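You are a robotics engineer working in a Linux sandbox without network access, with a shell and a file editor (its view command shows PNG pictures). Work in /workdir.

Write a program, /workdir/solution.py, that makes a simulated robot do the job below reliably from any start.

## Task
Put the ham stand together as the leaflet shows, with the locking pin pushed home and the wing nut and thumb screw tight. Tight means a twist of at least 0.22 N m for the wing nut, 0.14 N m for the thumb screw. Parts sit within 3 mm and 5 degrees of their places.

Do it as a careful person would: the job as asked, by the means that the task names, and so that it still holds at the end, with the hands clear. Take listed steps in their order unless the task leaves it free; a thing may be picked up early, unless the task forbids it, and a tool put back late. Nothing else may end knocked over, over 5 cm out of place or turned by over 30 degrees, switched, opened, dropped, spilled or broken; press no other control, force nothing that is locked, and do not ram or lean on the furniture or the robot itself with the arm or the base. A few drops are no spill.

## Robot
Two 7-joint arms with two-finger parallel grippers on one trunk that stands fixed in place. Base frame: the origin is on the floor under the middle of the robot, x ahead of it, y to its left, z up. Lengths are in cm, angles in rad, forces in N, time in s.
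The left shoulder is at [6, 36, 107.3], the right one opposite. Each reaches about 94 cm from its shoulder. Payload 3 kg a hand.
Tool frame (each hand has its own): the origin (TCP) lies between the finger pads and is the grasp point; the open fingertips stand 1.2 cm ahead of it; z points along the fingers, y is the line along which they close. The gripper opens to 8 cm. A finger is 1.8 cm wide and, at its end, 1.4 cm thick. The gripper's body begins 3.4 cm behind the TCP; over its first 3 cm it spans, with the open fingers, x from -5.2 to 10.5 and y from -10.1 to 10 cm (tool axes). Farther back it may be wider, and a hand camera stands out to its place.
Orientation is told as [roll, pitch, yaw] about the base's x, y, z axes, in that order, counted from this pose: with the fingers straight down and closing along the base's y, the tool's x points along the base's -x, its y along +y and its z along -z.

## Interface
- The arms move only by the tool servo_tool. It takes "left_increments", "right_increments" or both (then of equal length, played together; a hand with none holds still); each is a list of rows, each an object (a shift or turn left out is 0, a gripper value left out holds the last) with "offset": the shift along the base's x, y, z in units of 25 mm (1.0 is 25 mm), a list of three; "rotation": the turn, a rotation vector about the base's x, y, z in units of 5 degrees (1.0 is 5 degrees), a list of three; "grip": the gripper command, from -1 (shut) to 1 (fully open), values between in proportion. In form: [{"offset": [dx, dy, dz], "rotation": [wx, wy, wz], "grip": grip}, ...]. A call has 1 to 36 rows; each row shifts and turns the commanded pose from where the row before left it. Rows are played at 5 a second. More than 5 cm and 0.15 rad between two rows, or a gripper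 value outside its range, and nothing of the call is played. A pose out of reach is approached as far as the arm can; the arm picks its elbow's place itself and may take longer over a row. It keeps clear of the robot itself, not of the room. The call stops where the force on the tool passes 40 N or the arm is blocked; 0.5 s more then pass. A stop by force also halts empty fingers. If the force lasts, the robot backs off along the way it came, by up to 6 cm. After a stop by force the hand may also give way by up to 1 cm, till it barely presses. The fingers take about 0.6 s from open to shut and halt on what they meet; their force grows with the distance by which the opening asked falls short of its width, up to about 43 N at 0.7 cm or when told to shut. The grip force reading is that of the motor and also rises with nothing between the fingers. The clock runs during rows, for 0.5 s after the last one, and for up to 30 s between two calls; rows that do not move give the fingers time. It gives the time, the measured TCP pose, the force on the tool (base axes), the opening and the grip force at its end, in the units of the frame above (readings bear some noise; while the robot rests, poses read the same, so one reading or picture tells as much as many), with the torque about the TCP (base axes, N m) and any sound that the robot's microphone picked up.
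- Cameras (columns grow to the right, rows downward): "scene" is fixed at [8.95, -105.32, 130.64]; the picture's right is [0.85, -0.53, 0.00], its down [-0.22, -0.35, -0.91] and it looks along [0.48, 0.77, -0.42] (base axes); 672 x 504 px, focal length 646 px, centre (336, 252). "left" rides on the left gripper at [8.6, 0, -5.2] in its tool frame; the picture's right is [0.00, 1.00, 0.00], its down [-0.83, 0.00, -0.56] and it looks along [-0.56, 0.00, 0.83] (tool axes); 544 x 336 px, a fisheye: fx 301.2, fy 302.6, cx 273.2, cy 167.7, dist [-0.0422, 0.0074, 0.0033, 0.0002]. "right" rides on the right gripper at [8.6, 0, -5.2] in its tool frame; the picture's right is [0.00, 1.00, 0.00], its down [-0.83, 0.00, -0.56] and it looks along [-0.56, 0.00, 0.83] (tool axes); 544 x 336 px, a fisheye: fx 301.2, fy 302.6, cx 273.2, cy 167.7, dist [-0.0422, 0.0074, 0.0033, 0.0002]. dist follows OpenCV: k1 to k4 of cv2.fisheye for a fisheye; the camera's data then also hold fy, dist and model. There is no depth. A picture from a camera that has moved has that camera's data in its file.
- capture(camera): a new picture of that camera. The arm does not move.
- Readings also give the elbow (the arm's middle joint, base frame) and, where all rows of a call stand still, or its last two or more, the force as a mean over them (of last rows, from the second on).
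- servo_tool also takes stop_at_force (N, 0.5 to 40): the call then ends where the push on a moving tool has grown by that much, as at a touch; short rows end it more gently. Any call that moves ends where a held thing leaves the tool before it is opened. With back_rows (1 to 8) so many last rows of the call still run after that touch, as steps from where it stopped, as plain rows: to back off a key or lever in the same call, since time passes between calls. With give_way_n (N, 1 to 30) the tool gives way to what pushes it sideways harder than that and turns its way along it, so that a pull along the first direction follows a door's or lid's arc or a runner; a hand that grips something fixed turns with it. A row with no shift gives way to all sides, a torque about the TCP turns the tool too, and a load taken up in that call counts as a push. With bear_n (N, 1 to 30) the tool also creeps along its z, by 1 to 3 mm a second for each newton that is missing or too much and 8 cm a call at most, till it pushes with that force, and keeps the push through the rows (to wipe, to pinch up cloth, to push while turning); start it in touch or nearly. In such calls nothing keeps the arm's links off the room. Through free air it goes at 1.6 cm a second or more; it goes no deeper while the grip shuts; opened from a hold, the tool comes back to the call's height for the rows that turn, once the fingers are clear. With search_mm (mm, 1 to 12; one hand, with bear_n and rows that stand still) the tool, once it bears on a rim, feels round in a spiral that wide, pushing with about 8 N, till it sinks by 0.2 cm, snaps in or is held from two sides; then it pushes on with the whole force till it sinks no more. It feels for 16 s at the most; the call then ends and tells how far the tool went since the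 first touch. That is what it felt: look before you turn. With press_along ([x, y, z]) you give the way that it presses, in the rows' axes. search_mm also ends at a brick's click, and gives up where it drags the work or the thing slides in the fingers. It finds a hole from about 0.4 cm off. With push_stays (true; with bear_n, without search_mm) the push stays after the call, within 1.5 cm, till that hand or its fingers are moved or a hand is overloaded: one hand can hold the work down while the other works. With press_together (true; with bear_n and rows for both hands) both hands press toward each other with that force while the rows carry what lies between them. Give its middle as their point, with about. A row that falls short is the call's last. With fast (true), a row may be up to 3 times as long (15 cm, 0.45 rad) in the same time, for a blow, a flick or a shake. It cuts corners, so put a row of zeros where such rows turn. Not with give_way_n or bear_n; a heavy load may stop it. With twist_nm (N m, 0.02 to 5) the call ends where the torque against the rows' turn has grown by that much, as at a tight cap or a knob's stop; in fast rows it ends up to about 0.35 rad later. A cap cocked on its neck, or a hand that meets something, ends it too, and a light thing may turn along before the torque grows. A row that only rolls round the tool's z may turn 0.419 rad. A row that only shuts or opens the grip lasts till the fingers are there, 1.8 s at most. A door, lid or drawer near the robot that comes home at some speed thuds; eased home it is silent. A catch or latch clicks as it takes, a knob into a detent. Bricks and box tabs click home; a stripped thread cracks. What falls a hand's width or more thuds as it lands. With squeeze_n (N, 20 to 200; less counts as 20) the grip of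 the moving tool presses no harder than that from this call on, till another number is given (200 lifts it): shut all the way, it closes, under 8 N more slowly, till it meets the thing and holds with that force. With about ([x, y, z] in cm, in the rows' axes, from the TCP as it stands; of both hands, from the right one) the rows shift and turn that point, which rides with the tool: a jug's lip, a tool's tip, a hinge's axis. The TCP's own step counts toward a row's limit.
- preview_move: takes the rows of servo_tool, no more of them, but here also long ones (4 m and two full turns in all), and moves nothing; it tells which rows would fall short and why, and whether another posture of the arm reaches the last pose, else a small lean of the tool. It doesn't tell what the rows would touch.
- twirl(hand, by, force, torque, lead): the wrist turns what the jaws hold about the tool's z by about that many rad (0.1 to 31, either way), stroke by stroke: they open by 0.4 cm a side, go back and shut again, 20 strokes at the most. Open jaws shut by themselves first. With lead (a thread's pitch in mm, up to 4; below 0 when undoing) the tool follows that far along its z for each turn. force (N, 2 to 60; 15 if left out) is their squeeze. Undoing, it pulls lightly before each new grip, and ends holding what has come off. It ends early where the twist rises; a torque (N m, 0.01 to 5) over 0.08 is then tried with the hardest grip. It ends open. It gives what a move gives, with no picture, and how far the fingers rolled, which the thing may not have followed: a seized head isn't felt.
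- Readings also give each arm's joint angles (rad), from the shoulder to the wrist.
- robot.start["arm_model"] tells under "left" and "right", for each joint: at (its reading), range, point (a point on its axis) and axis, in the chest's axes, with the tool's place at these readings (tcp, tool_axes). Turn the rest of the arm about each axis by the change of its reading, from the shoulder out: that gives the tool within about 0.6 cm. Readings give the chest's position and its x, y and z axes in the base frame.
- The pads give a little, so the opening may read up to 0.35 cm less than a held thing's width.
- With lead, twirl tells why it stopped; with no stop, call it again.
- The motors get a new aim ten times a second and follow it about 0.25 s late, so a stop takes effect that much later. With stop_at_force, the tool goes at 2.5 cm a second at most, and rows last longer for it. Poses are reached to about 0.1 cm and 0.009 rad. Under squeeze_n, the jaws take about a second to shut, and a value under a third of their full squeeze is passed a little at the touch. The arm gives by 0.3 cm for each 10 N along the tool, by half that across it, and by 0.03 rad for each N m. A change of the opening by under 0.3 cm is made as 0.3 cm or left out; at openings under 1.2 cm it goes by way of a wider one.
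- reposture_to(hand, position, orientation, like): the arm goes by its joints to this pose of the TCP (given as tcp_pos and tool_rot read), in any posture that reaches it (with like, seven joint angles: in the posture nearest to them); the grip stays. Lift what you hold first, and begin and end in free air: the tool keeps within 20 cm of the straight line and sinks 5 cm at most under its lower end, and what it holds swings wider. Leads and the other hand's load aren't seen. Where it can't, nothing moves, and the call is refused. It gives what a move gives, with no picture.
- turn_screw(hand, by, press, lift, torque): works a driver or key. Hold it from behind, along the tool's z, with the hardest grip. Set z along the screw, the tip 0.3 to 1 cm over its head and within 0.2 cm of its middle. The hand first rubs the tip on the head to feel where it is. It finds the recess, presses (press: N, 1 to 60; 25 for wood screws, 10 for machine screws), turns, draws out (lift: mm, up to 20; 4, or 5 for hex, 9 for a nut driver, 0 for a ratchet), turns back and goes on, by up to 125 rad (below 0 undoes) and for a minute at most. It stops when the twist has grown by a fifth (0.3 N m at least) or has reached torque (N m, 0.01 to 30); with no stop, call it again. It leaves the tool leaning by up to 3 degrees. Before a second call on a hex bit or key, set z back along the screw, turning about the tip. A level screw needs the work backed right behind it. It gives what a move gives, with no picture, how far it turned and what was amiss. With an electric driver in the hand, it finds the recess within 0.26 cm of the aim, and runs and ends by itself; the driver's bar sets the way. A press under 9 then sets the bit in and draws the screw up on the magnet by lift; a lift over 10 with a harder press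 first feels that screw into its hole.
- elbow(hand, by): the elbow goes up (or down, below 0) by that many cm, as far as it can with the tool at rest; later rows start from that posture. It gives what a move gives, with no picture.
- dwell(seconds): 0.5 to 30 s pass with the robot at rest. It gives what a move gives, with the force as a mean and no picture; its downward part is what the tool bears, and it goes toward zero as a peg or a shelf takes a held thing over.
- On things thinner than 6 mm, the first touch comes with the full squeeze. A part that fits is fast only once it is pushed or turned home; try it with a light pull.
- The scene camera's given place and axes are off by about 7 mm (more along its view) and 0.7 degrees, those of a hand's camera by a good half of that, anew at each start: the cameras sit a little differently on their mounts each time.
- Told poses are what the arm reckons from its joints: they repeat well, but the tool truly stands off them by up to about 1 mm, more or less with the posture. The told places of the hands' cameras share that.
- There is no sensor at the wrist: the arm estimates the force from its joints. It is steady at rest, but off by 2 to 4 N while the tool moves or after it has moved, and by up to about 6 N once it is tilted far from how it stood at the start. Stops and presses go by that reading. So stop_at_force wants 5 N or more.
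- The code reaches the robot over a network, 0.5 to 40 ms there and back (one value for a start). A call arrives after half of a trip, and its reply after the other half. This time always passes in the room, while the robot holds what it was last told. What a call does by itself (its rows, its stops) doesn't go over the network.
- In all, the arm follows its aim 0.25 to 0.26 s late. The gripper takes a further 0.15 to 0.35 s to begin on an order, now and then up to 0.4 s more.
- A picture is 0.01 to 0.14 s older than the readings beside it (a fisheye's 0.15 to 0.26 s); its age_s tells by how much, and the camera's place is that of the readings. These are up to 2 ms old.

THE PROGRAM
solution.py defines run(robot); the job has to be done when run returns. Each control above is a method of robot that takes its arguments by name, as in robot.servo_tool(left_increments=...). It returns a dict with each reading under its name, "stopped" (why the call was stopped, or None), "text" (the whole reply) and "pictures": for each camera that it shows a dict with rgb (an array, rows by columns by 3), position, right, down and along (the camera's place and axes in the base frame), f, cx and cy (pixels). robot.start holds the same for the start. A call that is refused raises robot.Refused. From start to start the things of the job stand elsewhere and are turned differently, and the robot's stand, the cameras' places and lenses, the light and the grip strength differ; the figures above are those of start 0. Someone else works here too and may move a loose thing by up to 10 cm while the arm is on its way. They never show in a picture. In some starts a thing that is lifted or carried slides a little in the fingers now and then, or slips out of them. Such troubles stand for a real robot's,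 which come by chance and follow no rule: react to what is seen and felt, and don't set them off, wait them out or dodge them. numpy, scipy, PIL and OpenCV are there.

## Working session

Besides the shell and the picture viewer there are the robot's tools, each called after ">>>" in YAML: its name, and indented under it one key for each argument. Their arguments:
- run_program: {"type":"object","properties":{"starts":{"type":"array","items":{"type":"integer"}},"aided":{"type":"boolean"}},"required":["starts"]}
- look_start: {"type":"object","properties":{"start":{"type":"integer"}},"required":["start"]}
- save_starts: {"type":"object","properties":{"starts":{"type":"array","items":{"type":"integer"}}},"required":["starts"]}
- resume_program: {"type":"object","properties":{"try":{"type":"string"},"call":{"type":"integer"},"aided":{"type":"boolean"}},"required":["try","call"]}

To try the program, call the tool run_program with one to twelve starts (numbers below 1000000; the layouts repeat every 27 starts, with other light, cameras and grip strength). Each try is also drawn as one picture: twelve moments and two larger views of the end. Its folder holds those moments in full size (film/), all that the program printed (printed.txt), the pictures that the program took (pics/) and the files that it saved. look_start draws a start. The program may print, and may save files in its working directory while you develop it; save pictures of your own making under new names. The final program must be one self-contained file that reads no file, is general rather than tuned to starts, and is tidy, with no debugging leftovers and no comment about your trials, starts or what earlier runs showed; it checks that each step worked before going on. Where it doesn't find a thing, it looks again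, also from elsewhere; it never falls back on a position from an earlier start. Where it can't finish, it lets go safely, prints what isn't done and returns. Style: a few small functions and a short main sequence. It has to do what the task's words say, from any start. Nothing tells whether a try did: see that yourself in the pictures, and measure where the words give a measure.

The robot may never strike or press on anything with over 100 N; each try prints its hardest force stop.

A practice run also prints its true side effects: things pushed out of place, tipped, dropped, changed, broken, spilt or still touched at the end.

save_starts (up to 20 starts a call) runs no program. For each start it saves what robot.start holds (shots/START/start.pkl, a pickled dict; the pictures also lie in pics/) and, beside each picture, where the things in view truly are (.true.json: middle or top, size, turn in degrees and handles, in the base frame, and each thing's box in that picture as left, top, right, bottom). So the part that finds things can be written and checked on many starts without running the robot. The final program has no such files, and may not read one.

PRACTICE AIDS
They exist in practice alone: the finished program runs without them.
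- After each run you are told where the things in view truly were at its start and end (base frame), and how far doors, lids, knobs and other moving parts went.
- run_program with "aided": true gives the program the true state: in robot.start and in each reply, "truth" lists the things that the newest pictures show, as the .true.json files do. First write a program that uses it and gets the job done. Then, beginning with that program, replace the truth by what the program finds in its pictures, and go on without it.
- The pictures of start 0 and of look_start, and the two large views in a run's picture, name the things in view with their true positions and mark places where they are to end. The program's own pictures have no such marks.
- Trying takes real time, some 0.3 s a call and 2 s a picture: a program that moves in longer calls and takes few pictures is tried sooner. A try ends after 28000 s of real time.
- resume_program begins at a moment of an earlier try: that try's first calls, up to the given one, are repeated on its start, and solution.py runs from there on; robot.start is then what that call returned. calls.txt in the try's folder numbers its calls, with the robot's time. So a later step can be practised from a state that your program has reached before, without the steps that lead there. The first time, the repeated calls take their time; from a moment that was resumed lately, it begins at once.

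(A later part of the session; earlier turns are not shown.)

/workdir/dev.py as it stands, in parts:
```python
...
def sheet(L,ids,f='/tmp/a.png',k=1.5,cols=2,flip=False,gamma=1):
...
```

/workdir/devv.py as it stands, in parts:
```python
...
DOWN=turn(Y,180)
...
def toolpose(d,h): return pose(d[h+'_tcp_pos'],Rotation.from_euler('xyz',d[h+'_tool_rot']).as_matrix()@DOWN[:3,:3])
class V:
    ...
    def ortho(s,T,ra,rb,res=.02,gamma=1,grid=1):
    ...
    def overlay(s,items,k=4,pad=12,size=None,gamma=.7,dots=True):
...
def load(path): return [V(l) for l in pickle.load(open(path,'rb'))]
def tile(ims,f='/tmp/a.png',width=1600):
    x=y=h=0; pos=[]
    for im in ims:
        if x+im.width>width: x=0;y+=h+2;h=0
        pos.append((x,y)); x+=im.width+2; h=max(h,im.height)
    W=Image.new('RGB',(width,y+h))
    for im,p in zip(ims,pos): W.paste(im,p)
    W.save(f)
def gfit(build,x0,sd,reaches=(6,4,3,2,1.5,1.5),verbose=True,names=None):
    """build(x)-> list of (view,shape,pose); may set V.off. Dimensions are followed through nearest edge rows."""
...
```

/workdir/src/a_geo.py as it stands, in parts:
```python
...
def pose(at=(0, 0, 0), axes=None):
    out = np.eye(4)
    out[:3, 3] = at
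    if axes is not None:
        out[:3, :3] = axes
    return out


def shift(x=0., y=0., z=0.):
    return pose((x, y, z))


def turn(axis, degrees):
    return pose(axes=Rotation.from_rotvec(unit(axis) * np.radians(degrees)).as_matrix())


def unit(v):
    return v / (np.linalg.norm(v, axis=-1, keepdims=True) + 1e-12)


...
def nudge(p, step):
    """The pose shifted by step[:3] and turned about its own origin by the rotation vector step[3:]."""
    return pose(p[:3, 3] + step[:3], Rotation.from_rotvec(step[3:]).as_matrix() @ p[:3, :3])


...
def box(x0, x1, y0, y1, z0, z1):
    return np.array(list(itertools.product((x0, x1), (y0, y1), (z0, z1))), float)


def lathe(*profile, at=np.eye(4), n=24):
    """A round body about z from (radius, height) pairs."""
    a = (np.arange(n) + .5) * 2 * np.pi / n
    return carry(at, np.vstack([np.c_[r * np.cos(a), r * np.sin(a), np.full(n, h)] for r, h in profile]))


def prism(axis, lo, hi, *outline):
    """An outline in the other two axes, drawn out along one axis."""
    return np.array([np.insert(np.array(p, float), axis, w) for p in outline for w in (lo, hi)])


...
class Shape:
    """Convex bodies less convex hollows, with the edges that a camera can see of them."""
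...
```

>>> run_program:
  starts: [0]
  aided: true

```text
start 0: the program ran to its end; ended at 141 s after 101 calls; force stops 0; side effects: none; picture: runs/007_start0/film.png
truly, at the start (base frame, cm): ham stand base middle [63.9, -13.6, 83.5], turned -86.0 degrees; upright arm middle [75.0, 37.1, 92.4], turned -90.0 degrees; locking pin middle [60.6, 22.0, 83.2], turned -90.0 degrees; cradle block middle [76.4, 22.5, 83.6], turned -90.0 degrees; cradle block middle [76.4, 14.5, 83.6], turned -90.0 degrees; steel spike middle [69.5, 12.5, 82.9], turned -90.0 degrees; drip dish middle [58.7, 37.5, 82.4], turned -90.0 degrees; hoof collar middle [67.0, 31.5, 85.3], turned -90.0 degrees; brass washer middle [58.5, 16.2, 82.4], turned -90.0 degrees; wing nut middle [71.7, 20.2, 82.1], turned 88.0 degrees; thumb screw middle [63.0, 12.5, 82.5], turned -90.0 degrees; ham stand parts board middle [66.5, 27.0, 81.7], turned -90.0 degrees; coffee pot middle [64.0, 58.0, 90.0], turned -40.0 degrees
truly, at the end (base frame, cm): ham stand base middle [63.4, -13.2, 83.5], turned -87.0 degrees; upright arm middle [62.8, -2.1, 92.0], turned -87.0 degrees; locking pin middle [60.6, 22.0, 83.2], turned -90.0 degrees; cradle block middle [76.4, 22.5, 83.6], turned -90.0 degrees; cradle block middle [76.4, 14.5, 83.6], turned -90.0 degrees; steel spike middle [69.5, 12.5, 82.9], turned -90.0 degrees; drip dish middle [58.7, 37.5, 82.4], turned -90.0 degrees; hoof collar middle [67.0, 31.5, 85.3], turned -90.0 degrees; brass washer middle [58.5, 16.2, 82.4], turned -90.0 degrees; wing nut middle [71.7, 20.2, 82.1], turned 88.0 degrees; thumb screw middle [63.0, 12.5, 82.5], turned -90.0 degrees; ham stand parts board middle [66.5, 27.0, 81.7], turned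 -90.0 degrees; ripe tomato middle [84.7, 18.0, 82.4], turned -150.0 degrees; leaflet middle [67.8, -60.2, 93.3], turned -93.0 degrees; ripe tomato middle [90.2, 11.1, 82.5], turned 180.0 degrees; ripe tomato middle [90.1, 25.2, 82.5], turned -120.0 degrees
8.0 0.0 
move(0.01 0.002) l [55.0, 29.99, 114.01] [0.0, 0.0, -0.002] F [0.1, 0.1, -0.5] T [-0.08, 0.04, -0.08] w 8.0 0.1 
move(0.06 0.008) l [62.02, 37.94, 110.01] [0.005, -0.005, 0.003] F [1.1, -1.2, -0.5] T [0.1, -0.01, -0.19] w 8.0 0.1 
move(0.11 0.013) l [74.98, 38.1, 108.04] [-0.007, 0.011, -1.574] F [-1.3, -1.0, -1.0] T [0.16, -0.33, -0.1] w 8.0 0.0 
grip l [75.0, 38.09, 108.0] [-0.007, 0.011, -1.572] F [0.8, -1.0, -1.0] T [0.18, -0.15, -0.06] w 5.0 0.0 
move(0.05 0.005) l [74.99, 37.97, 100.36] [0.005, 0.0, -1.573] F [-1.7, 0.3, 1.0] T [-0.04, -0.37, -0.06] w 5.0 0.1 
grip l [75.0, 37.98, 100.37] [0.005, 0.0, -1.573] F [-1.5, -0.1, 1.1] T [0.07, -0.34, -0.05] w 3.0 43.0 
move(0.09 0.000) l [74.97, 38.06, 104.37] [0.005, 0.0, -1.573] F [-0.9, -0.5, -2.1] T [-0.09, -0.35, 0.04] w 3.0 43.2 
move(0.08 0.007) l [74.97, 37.93, 112.01] [-0.005, -0.005, -1.571] F [-1.2, -0.1, -4.0] T [-0.06, -0.1, -0.14] w 3.0 42.7 
move(0.07 0.002) l [63.11, -1.41, 112.02] [0.002, 0.0, -1.506] F [1.0, 0.5, -3.2] T [-0.18, 0.04, -0.05] w 3.0 42.8 
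move(0.06 0.002) l [63.15, -1.5, 106.57] [0.002, 0.0, -1.506] F [-1.9, 0.5, -4.2] T [-0.11, -0.22, -0.06] w 3.0 43.2 
move(0.03 0.005) l [63.1, -1.5, 101.98] [0.0, 0.0, -1.501] F [2.3, 0.5, -2.7] T [-0.24, -0.16, -0.11] w 3.0 42.9 
search l [62.62, -1.26, 99.99] [0.007, 0.0, -1.487] F [6.5, -4.7, 5.1] T [-0.28, -0.32, -0.86] w 3.02 43.4  the left tool went since the first touch: [-0.46, 0.25, 0.0]
{'name': 'upright arm', 'centre': [62.8, -2.1, 92.1], 'size': [9.7, 3.0, 22.1], 'yaw': -86.0, 'tilt': 1, 'foot_top_z': [81.0, 103.2]}
move(0.11 0.010) r [41.91, -44.95, 112.03] [0.009, 0.0, -0.004] F [0.9, 0.3, -1.7] T [0.05, 0.2, 0.14] w 8.0 0.2 
grip l [62.66, -1.2, 99.96] [0.004, -0.002, -1.487] F [0.0, -1.1, -1.1] T [-0.12, -0.25, 0.03] w 5.02 0.0 
move(0.55 0.028) l [62.33, -1.01, 109.56] [-0.003, 0.005, -1.461] F [-1.0, 1.1, -1.7] T [-0.26, -0.31, -0.06] w 5.02 0.1 
grip l [62.33, -1.04, 109.56] [-0.003, 0.004, -1.461] F [0.0, 1.1, -0.3] T [-0.26, -0.2, -0.06] w 8.0 0.0 
move(0.08 0.004) l [60.03, 30.01, 111.93] [0.003, 0.002, -1.573] F [0.0, 0.7, -0.4] T [0.03, -0.12, -0.1] w 8.0 0.0 
move(0.11 0.011) l [60.1, 30.0, 102.04] [0.005, -0.009, -0.003] F [-1.1, 1.6, 0.1] T [-0.17, -0.25, -0.18] w 8.0 0.0 
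move(0.03 0.009) l [59.97, 30.0, 104.99] [0.005, -0.007, 0.002] F [-0.8, -0.2, -1.6] T [-0.07, -0.25, -0.22] w 8.0 0.0 
move(0.15 0.006) l [45.12, 36.02, 110.08] [0.0, -0.005, 0.003] F [1.1, 1.0, -0.8] T [0.07, 0.11, 0.11] w 8.0 0.1
```

```bash
cd /workdir; python3 -c "
from dev import *
L=pickle.load(open('runs/007_start0/log.pkl','rb'))
print(len(L)); print([t for t in L[-1]['state']['truth'] if t['name']=='leaflet'],[t for l in L for t in l['state']['truth'] if t['name']=='leaflet'][:1])
sheet(L,[0,1,2,3,6,7,10,11,12,13,14,15,16,17,18,19,20,21,22,23,24,25,26,27],k=.98,cols=3,gamma=.7)"
```

```text
28
[{'name': 'leaflet', 'centre': [67.8, -60.2, 93.3], 'size': [42.0, 19.3, 26.5], 'yaw': -93.0, 'tilt': 0, 'foot_top_z': [80.0, 106.5]}] [{'name': 'leaflet', 'centre': [67.8, -60.2, 93.3], 'size': [42.0, 19.3, 26.5], 'yaw': -93.0, 'tilt': 0, 'foot_top_z': [80.0, 106.5]}]
```

View /tmp/a.png

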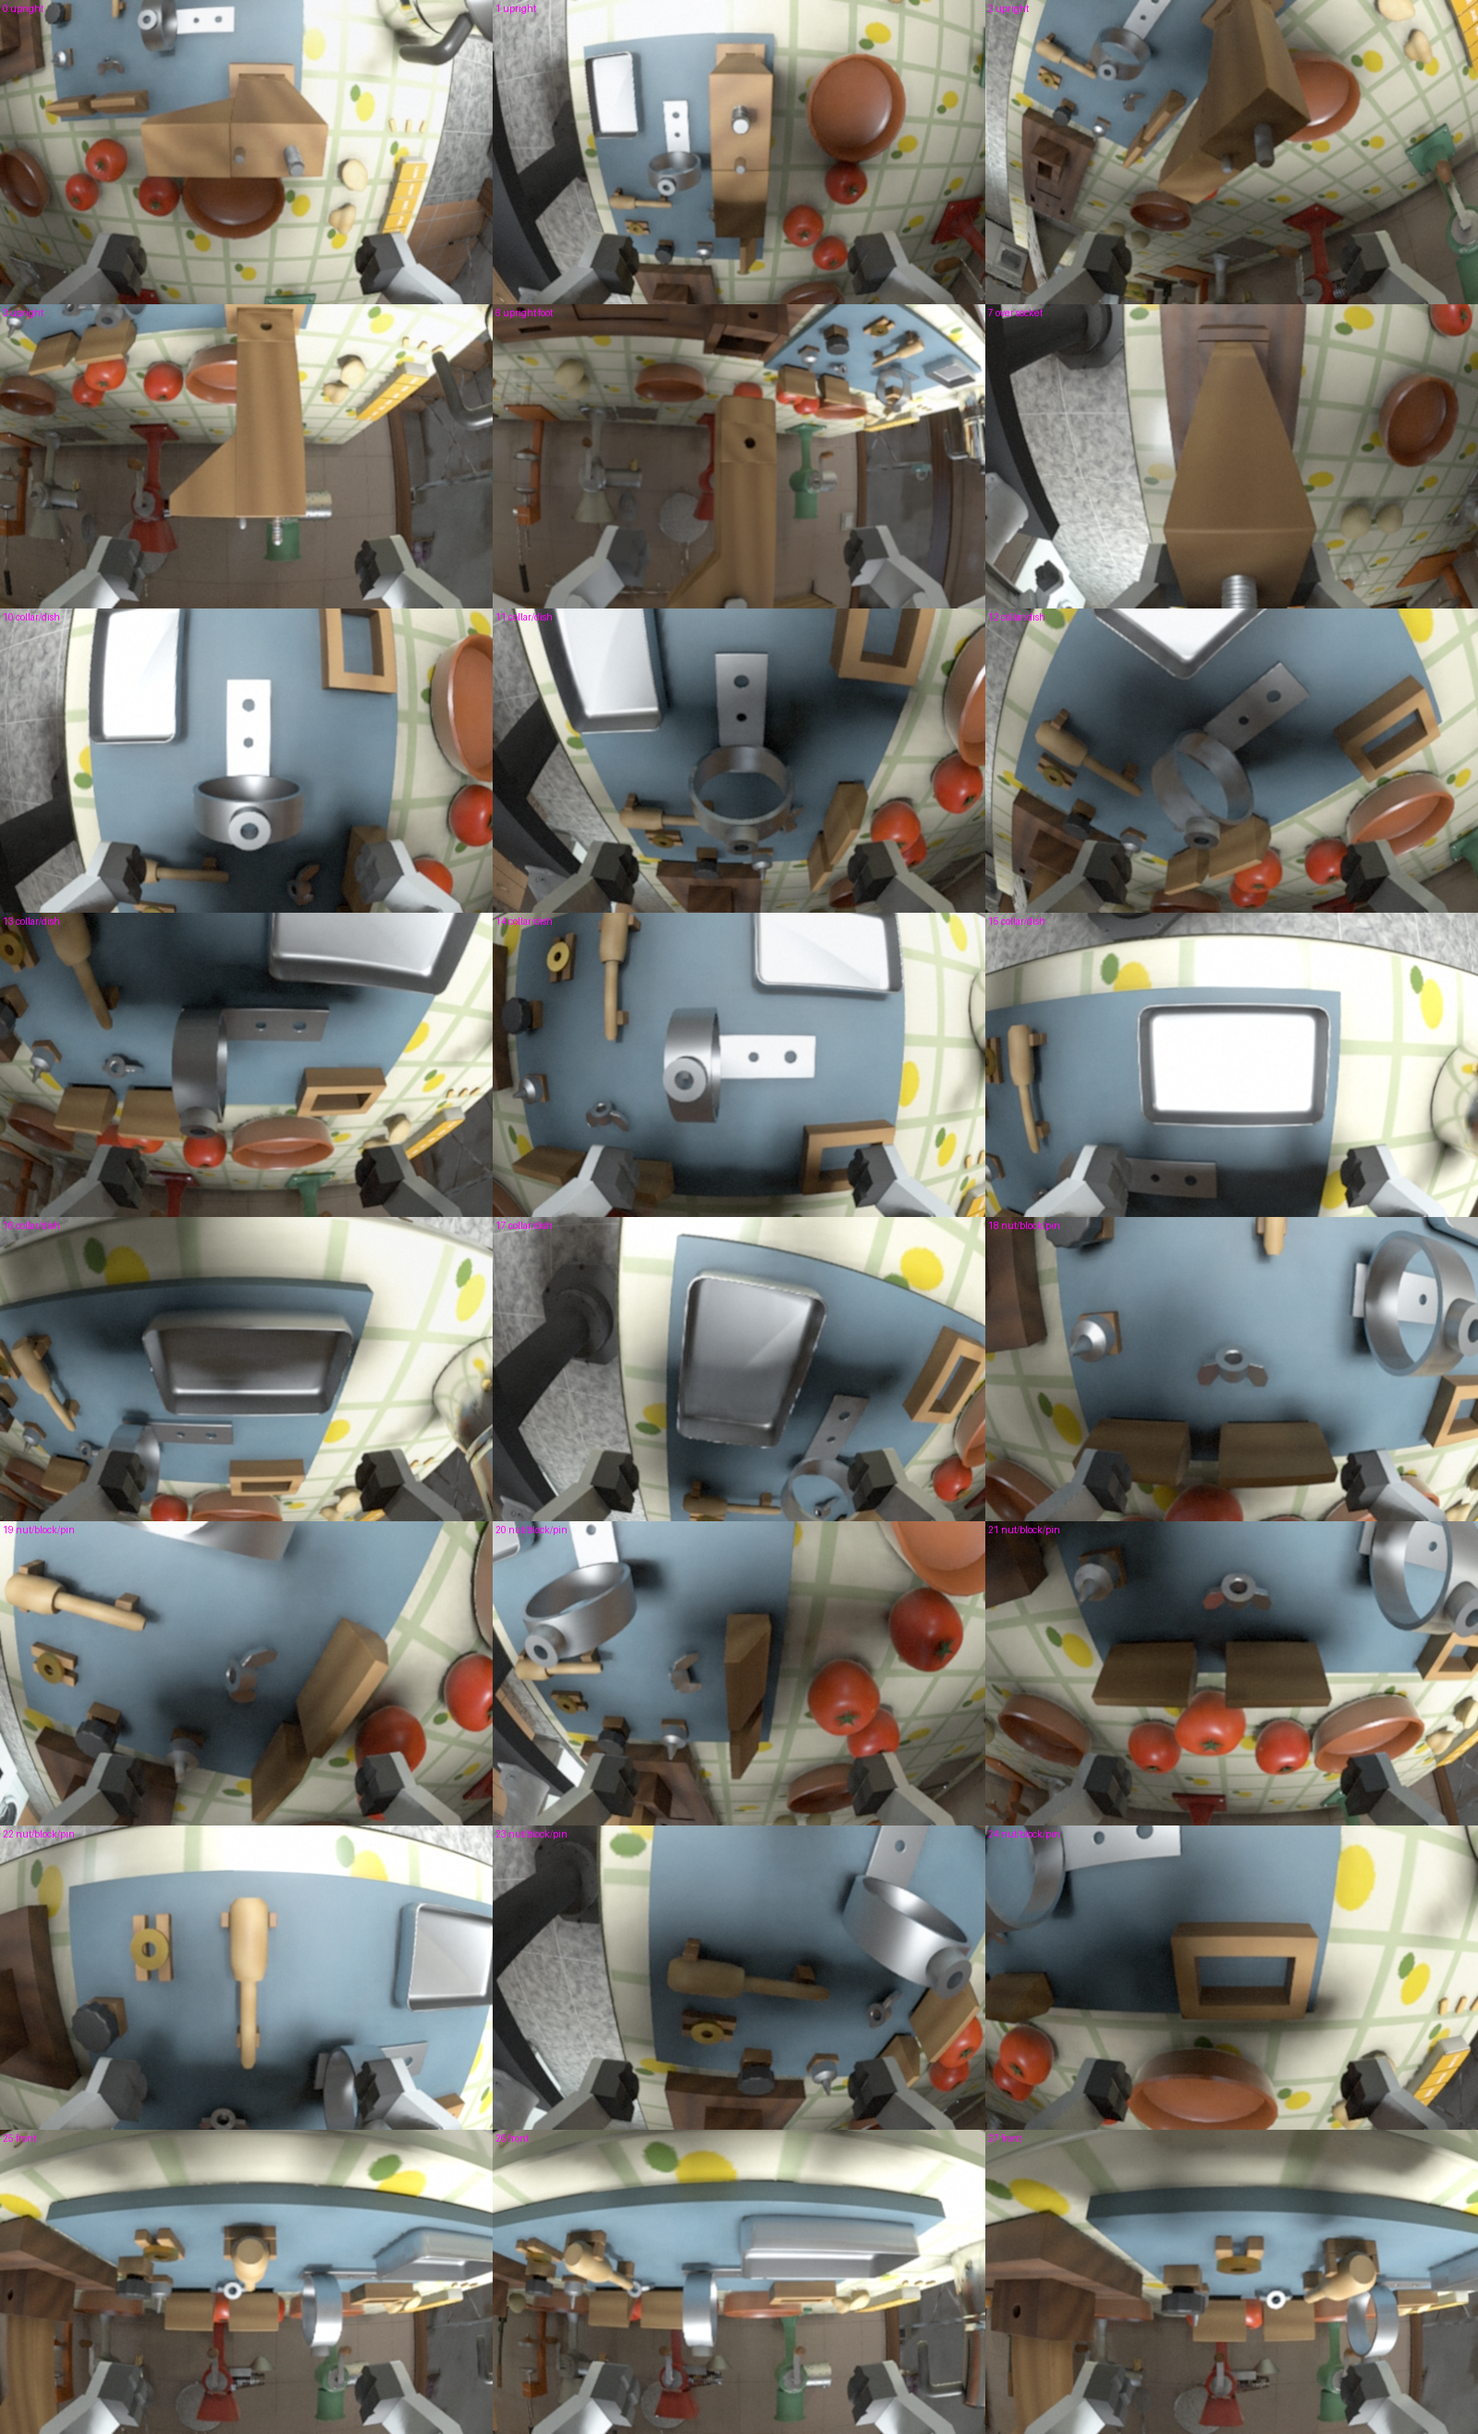

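```bash
cd /workdir; cat > t2.py <<'E'
from devv import *
Ws=load('runs/006_start0/log.pkl'); U=load('runs/007_start0/log.pkl')
V.off=pickle.load(open('off0.pkl','rb'))
def at(x,y,z): return shift(x,y,z)@turn(Z,-90)
XZ=turn(X,90); YZ=pose(axes=np.array([Y,Z,X]).T)
A=at(75,39.4,81.4); C=at(67,31.5,81.4); 
ims=[U[3].ortho(A@shift(y=-1.5)@XZ,(-4,8),(-1,23),.035,.7),U[6].ortho(shift(63.1,-.07,93)@turn(Z,-86.3)@shift(y=-1.5)@XZ,(-4,8),(-1,23),.035,.7),
 U[0].ortho(A@shift(z=20),(-4,8),(-3,3),.025,.7),U[2].ortho(A@XZ,(-4,3),(18,23),.025,.7)]
ims2=[U[10].ortho(C@shift(z=.3),(-6,6),(-4,4),.025,1),U[14].ortho(C@shift(z=7.9),(0,6),(-4,4),.025,1),U[11].ortho(C@shift(1.9)@YZ,(-4,4),(-1,9),.025,.7),U[26].ortho(C@XZ,(-6,6),(-1,9),.025,.7),
 U[15].ortho(at(58.7,37.5,83.4),(-7,7),(-4.5,4.5),.025,1),U[20].ortho(at(76.4,22.5,81.4)@shift(-3)@YZ,(-3,3),(-1,7),.02,.6),U[22].ortho(at(60.6,22,83.2),(-2.5,8),(-6,6),.025,.8),U[24].ortho(at(75,39.4,83.4),(-5,5),(-4,4),.025,.8)]
tile(ims+ims2)
E
python3 t2.py
```

```text
(no output)
```

View /tmp/a.png

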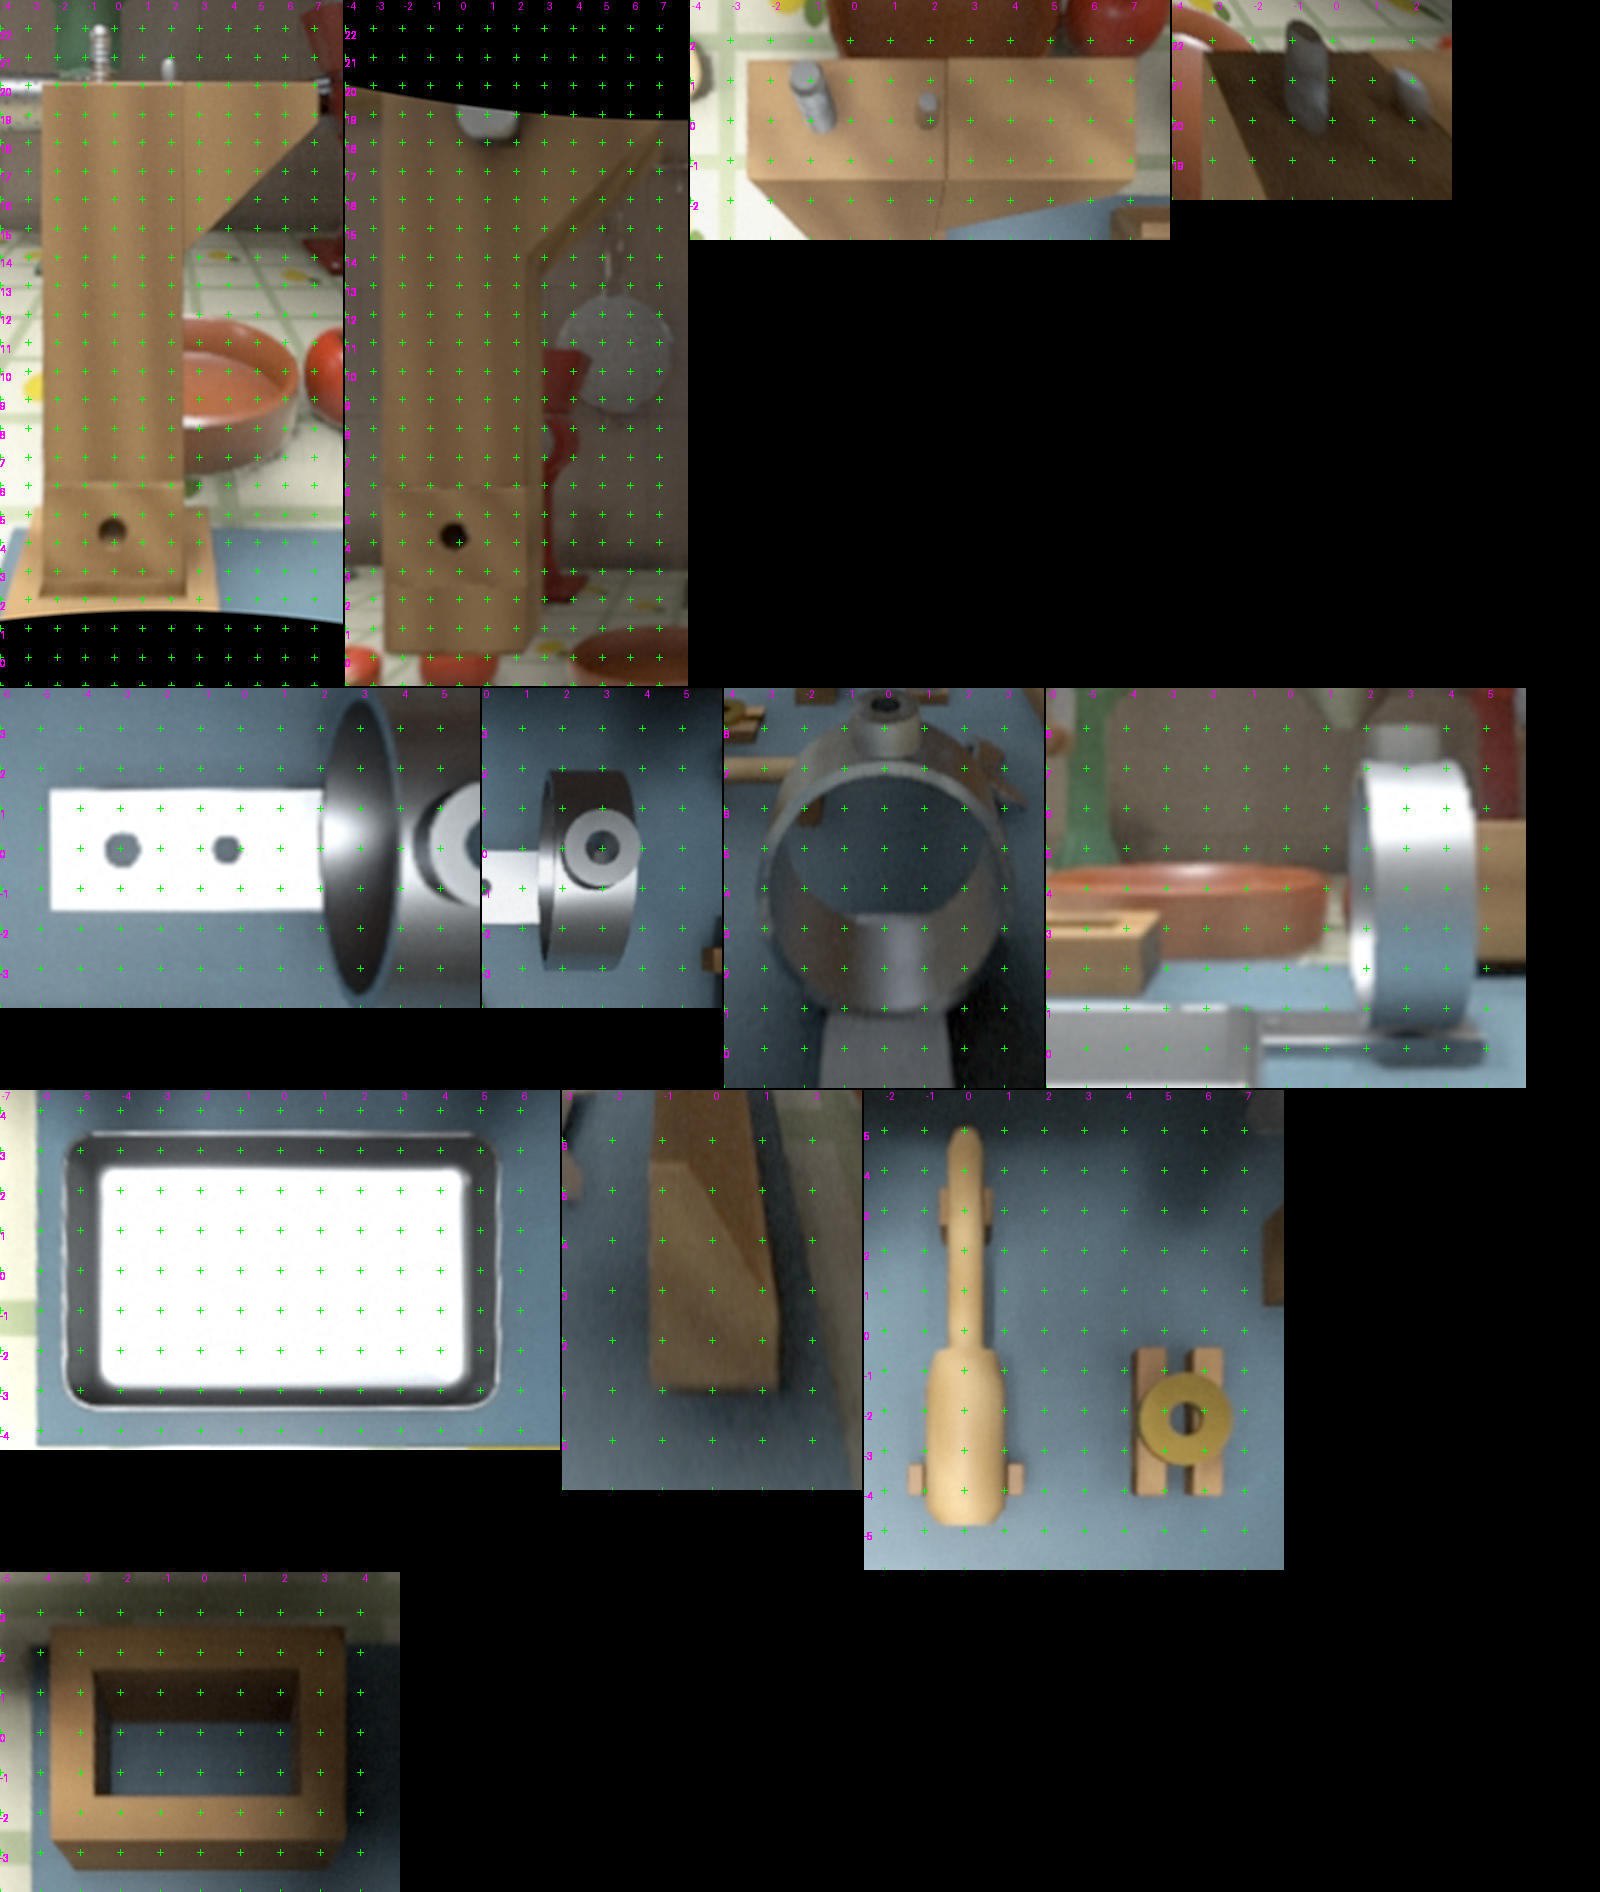

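```bash
cd /workdir
cat > t2.py <<'E'
from devv import *
Vs=load('runs/005_start0/log.pkl');Ws=load('runs/006_start0/log.pkl'); U=load('runs/007_start0/log.pkl')
V.off=pickle.load(open('off0.pkl','rb'))
def at(x,y,z): return shift(x,y,z)@turn(Z,-90)
XZ=turn(X,90); YZ=pose(axes=np.array([Y,Z,X]).T)
N=shift(71.7,20.2,82.1)@turn(Z,88)@turn(X,118)@shift(z=-1.15)
ims=[U[18].ortho(N@XZ,(-3,3),(-1,3.5),.0152,.7),Ws[9].ortho(N@XZ,(-3,3),(-1,3.5),.0152,.7),U[21].ortho(N,(-3,3),(-2,2.5),.0152,.7),U[27].ortho(N,(-3,3),(-2,2.5),.0152,.7),U[20].ortho(N@YZ,(-2,2),(-1,3.5),.0152,.7)]
ims+=[Ws[15].ortho(Ws[15].tool@pose(axes=np.array([Y,Z,X]).T),(-2,2),(-1,4),.0152,.7),Ws[19].ortho(Ws[19].tool@pose(axes=np.array([Y,Z,X]).T),(-2,2),(-1,4.5),.0152,.7),U[27].ortho(at(69.5,12.5,80.6)@XZ,(-2,2),(0,5),.0152,.6),Ws[14].ortho(at(69.5,12.5,80.6)@XZ,(-2,2),(0,5),.0152,.6),U[27].ortho(at(63,12.5,80.4)@XZ,(-2,2),(0,5),.0152,.6)]
ims+=[Ws[15].ortho(at(66.5,27,82.6),(8,18),(-11,6),.03,.6)]
for i in (20,22): 
    L=toolpose(Vs[i].state,'left'); ims.append(Vs[i].ortho(L@pose(axes=np.array([X,Z,-Y]).T),(-7,12),(-12,2),.033,.45))
L=toolpose(Ws[17].state,'left'); ims.append(Ws[17].ortho(L@pose(axes=np.array([unit(X-Y),Z,unit(-X-Y)]).T),(-2,2),(-2,4),.0152,.6))
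L=toolpose(Vs[21].state,'left'); ims.append(Vs[21].ortho(L@pose(axes=np.array([Y,Z,X]).T),(-12,12),(-13,2),.033,.45))
tile(ims)
E
python3 t2.py
```

```text
(no output)
```

View /tmp/a.png

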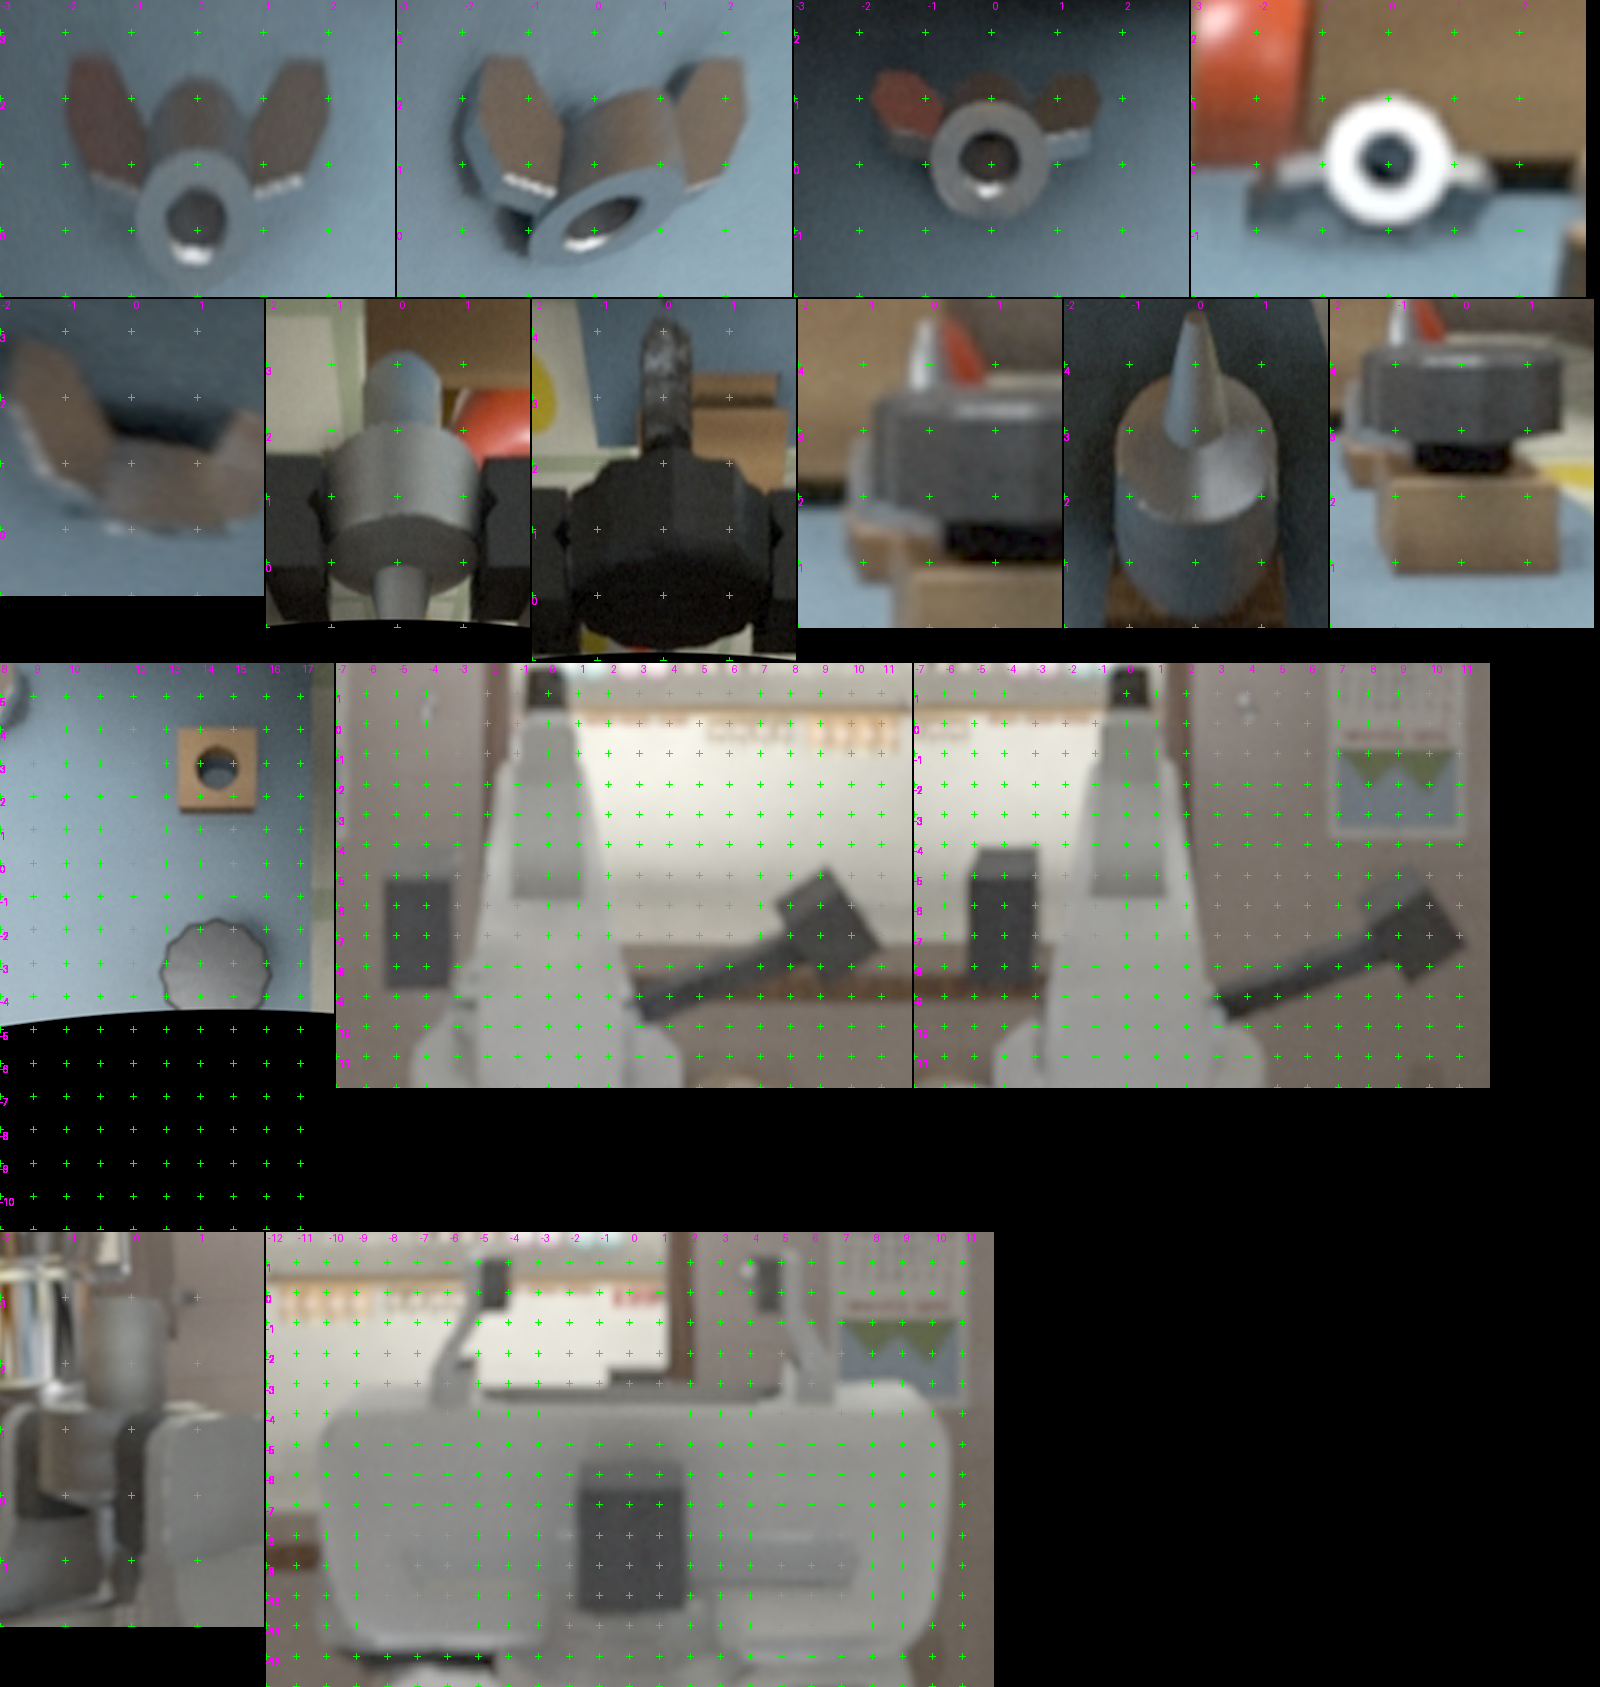

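```bash
cd /workdir; cat > t3.py <<'E'
from devv import *
from functools import lru_cache
Vs=load('runs/005_start0/log.pkl');Ws=load('runs/006_start0/log.pkl'); U=load('runs/007_start0/log.pkl')
V.off=pickle.load(open('off0.pkl','rb')); V.G=1.5
def at(x,y,z): return shift(x,y,z)@turn(Z,-90)
ims=[]
def fit(fn,dims,T,views,sdT=(.2,.2,.2,.02,.02,.03),reaches=(4,3,2,2,1.5),show=3,inhand=()):
    fn=lru_cache(None)(fn); n=len(dims); views=list(views)
    def build(x):
        sh=fn(*x[:n]); P=nudge(T,x[n:n+6]); out=[(v,sh,nudge(P,np.r_[x[n+6+3*i:n+9+3*i],0,0,0])) for i,v in enumerate(views)]
        m=n+6+3*len(views)
        return out+[(v,sh,nudge(v.tool@G,x[m+6*i:m+6*i+6])) for i,(v,G) in enumerate(inhand)]
    x=gfit(build,list(dims.values())+[0]*(6+3*len(views)+6*len(inhand)),[.15]*n+list(sdT)+[.03]*3*len(views)+[.1,.05,.1,.02,.02,.02]*len(inhand),reaches=reaches,verbose=False)
    print(' '.join('%s=%.2f'%z for z in zip(dims,x)),'pose',x[n:n+3].round(2),np.degrees(x[n+3:n+6]).round(1))
    it=build(x); ims.extend(v.overlay([(s,P)],size=315,gamma=.6) for v,s,P in it[:show]+it[len(views):])
def nut(r0,r1,h,hr,t,ax,az,bx,bz,cx,cz,dx,ez):
    return Shape([lathe((r0,0),(r1,h))]+[prism(1,-t,t,(s*.7,az-.2),(s*ax,az),(s*bx,bz),(s*cx,cz),(s*dx,cz),(s*.7,ez)) for s in (1,-1)],[lathe((hr,0),(hr,h))],step=.12)
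fit(nut,dict(r0=.95,r1=.75,h=1.25,hr=.45,t=.15,ax=1.55,az=.45,bx=2,bz=1.5,cx=1.95,cz=2.3,dx=1.3,ez=1.2),shift(71.7,20.2,82.1)@turn(Z,88)@turn(X,118)@shift(z=-1.15),[U[18],Ws[9],U[21],U[19],U[20],U[27],U[14],Ws[14]],sdT=(.2,.2,.1,.05,.05,.05),show=5)
def spike(sr,z1,br,z2,z3,cr,tr): return Shape([lathe((sr,0),(sr,z1)),lathe((br,z1),(br,z2),(cr,z3)),lathe((cr,z3),(tr,4.6))],step=.15)
fit(spike,dict(sr=.55,z1=1.5,br=1.2,z2=2.6,z3=3,cr=.45,tr=.1),at(69.5,12.5,80.6),[Ws[14],U[18],U[21],U[19],U[13],U[14],Ws[18]],sdT=(.1,.1,.03,.01,.01,.001),inhand=[(Ws[15],shift(z=2.93)@DOWN)],show=4)
def screw(sr,z1,nr,z2,hr,z3,tr): return Shape([lathe((sr,0),(sr,z1)),lathe((nr,z1),(nr,z2)),lathe((hr,z2),(hr,z3),(tr,4.2))],step=.15)
fit(screw,dict(sr=.38,z1=2.3,nr=.75,z2=2.8,hr=1.47,z3=4,tr=1.3),at(63,12.5,80.4),[U[27],Ws[14],Ws[18],U[22],U[23],U[19],U[25]],sdT=(.1,.1,.03,.01,.01,.001),inhand=[(Ws[19],shift(z=4.02)@DOWN)],show=4)
def washer(r,hr,h): return Shape([lathe((r,0),(r,h))],[lathe((hr,0),(hr,h))],step=.15)
fit(washer,dict(r=1.25,hr=.45,h=.4),at(58.5,16.2,82.2),[U[22],U[27],Ws[22],Ws[18],U[23],U[19]],sdT=(.1,.1,.03,.01,.01,.001),inhand=[(Ws[23],shift(z=.86)@DOWN)],show=1)
def pin(r,sr,a,b,c,er,tr,tl): return Shape([lathe((er,-4.85),(r,a),(r,b),(r-.15,c),at=turn(X,-90)),lathe((sr,c),(sr,tl),(tr,4.85),at=turn(X,-90))],step=.2)
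fit(pin,dict(r=1,sr=.45,a=-4.4,b=-1.3,c=-.55,er=.7,tr=.3,tl=4.3),at(60.65,22,83.2),[U[22],U[23],U[19],Ws[26],Ws[18],U[14]],sdT=(.1,.1,.05,.01,.01,.02),show=3)
def collar(t,x1,r1,x2,r2,rx,rw,R,Ri,rz,br,top,hr):
    a=shift(rx,0,rz)@turn(Y,90)
    return Shape([box(-4.75,4.75,-1.5,1.5,0,t),lathe((R,-rw),(R,rw),at=a,n=48),lathe((br,rz+Ri+.1),(br,top),at=shift(rx))],[lathe((r1,0),(r1,t),at=shift(x1)),lathe((r2,0),(r2,t),at=shift(x2)),lathe((Ri,-rw),(Ri,rw),at=a,n=48),lathe((hr,rz+2.5),(hr,top),at=shift(rx))],step=.25)
fit(collar,dict(t=.3,x1=-2.95,r1=.47,x2=-.35,r2=.37,rx=3,rw=1.15,R=3.35,Ri=3.05,rz=3.65,br=.95,top=7.9,hr=.42),at(67,31.5,81.4),[U[i] for i in (10,11,12,14,26,13,18,20,23,27)],sdT=(.1,.1,.03,.005,.005,.02),show=5)
def upright(hz,hz2,sx,sr,dx,dr,dz,pz,pr,top):
    return Shape([box(-2.5,2.5,-1.5,1.5,0,top),prism(1,-1.5,1.5,(2.5,hz),(7.2,hz2),(7.2,top),(2.5,top)),lathe((sr,top),(sr,22.1),at=shift(sx)),lathe((dr,top),(dr,dz),at=shift(dx))],[lathe((pr,-1.5),(pr,1.5),at=shift(z=pz)@turn(X,90))],step=.3)
fit(upright,dict(hz=14.1,hz2=18.7,sx=-.5,sr=.4,dx=2.05,dr=.28,dz=20.9,pz=4.25,pr=.5,top=20),at(75,39.45,81.4),U[:5],sdT=(.1,.1,.03,.005,.005,.02),show=4)
def block(z1,yt,h): return Shape([prism(0,-3,3,(-1.3,0),(1.3,0),(1.3,z1),(yt,h),(-1.3,h)),box(-2.45,2.45,-.7,.7,-1.7,0)],step=.25)
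fit(block,dict(z1=1.1,yt=-.5,h=4.5),at(76.4,22.5,82.2),[U[i] for i in (20,19,21,18,12,13,25)]+[Ws[9],Ws[10]],sdT=(.1,.1,.1,.01,.01,.02),show=3)
tile(ims)
E
time python3 t3.py
```

```text
r0=0.91 r1=0.72 h=1.23 hr=0.46 t=0.20 ax=1.58 az=0.51 bx=1.97 bz=1.41 cx=1.87 cz=2.26 dx=1.30 ez=1.17 pose [ 0.03 -0.03  0.1 ] [0.  0.  0.4]
sr=0.52 z1=1.62 br=1.18 z2=2.81 z3=3.13 cr=0.49 tr=0.17 pose [-0.    0.01  0.03] [-0.1  0.1  0. ]
sr=0.40 z1=2.37 nr=0.74 z2=2.79 hr=1.49 z3=4.10 tr=1.39 pose [ 0.   -0.01  0.  ] [-0.1  0.1 -0. ]
r=1.21 hr=0.44 h=0.43 pose [0.02 0.04 0.04] [0.1 0.1 0. ]
r=0.98 sr=0.43 a=-4.40 b=-1.31 c=-0.59 er=0.62 tr=0.23 tl=4.38 pose [ 0.02 -0.03  0.06] [ 0.   0.3 -0.4]
t=0.46 x1=-2.95 r1=0.44 x2=-0.36 r2=0.34 rx=3.03 rw=1.10 R=3.29 Ri=2.98 rz=3.74 br=0.96 top=7.88 hr=0.42 pose [ 0.   -0.03  0.05] [-0.1  0.1 -0. ]
hz=14.13 hz2=18.74 sx=-0.62 sr=0.38 dx=1.97 dr=0.20 dz=21.00 pz=4.10 pr=0.49 top=20.07 pose [ 0.12 -0.02  0.  ] [-0.  -0.3  0.1]
z1=1.06 yt=-0.53 h=4.50 pose [ 0.02 -0.04  0.01] [-0.2  0.1 -0.1]
real	0m25.624s
user	0m28.078s
sys	0m0.329s
```

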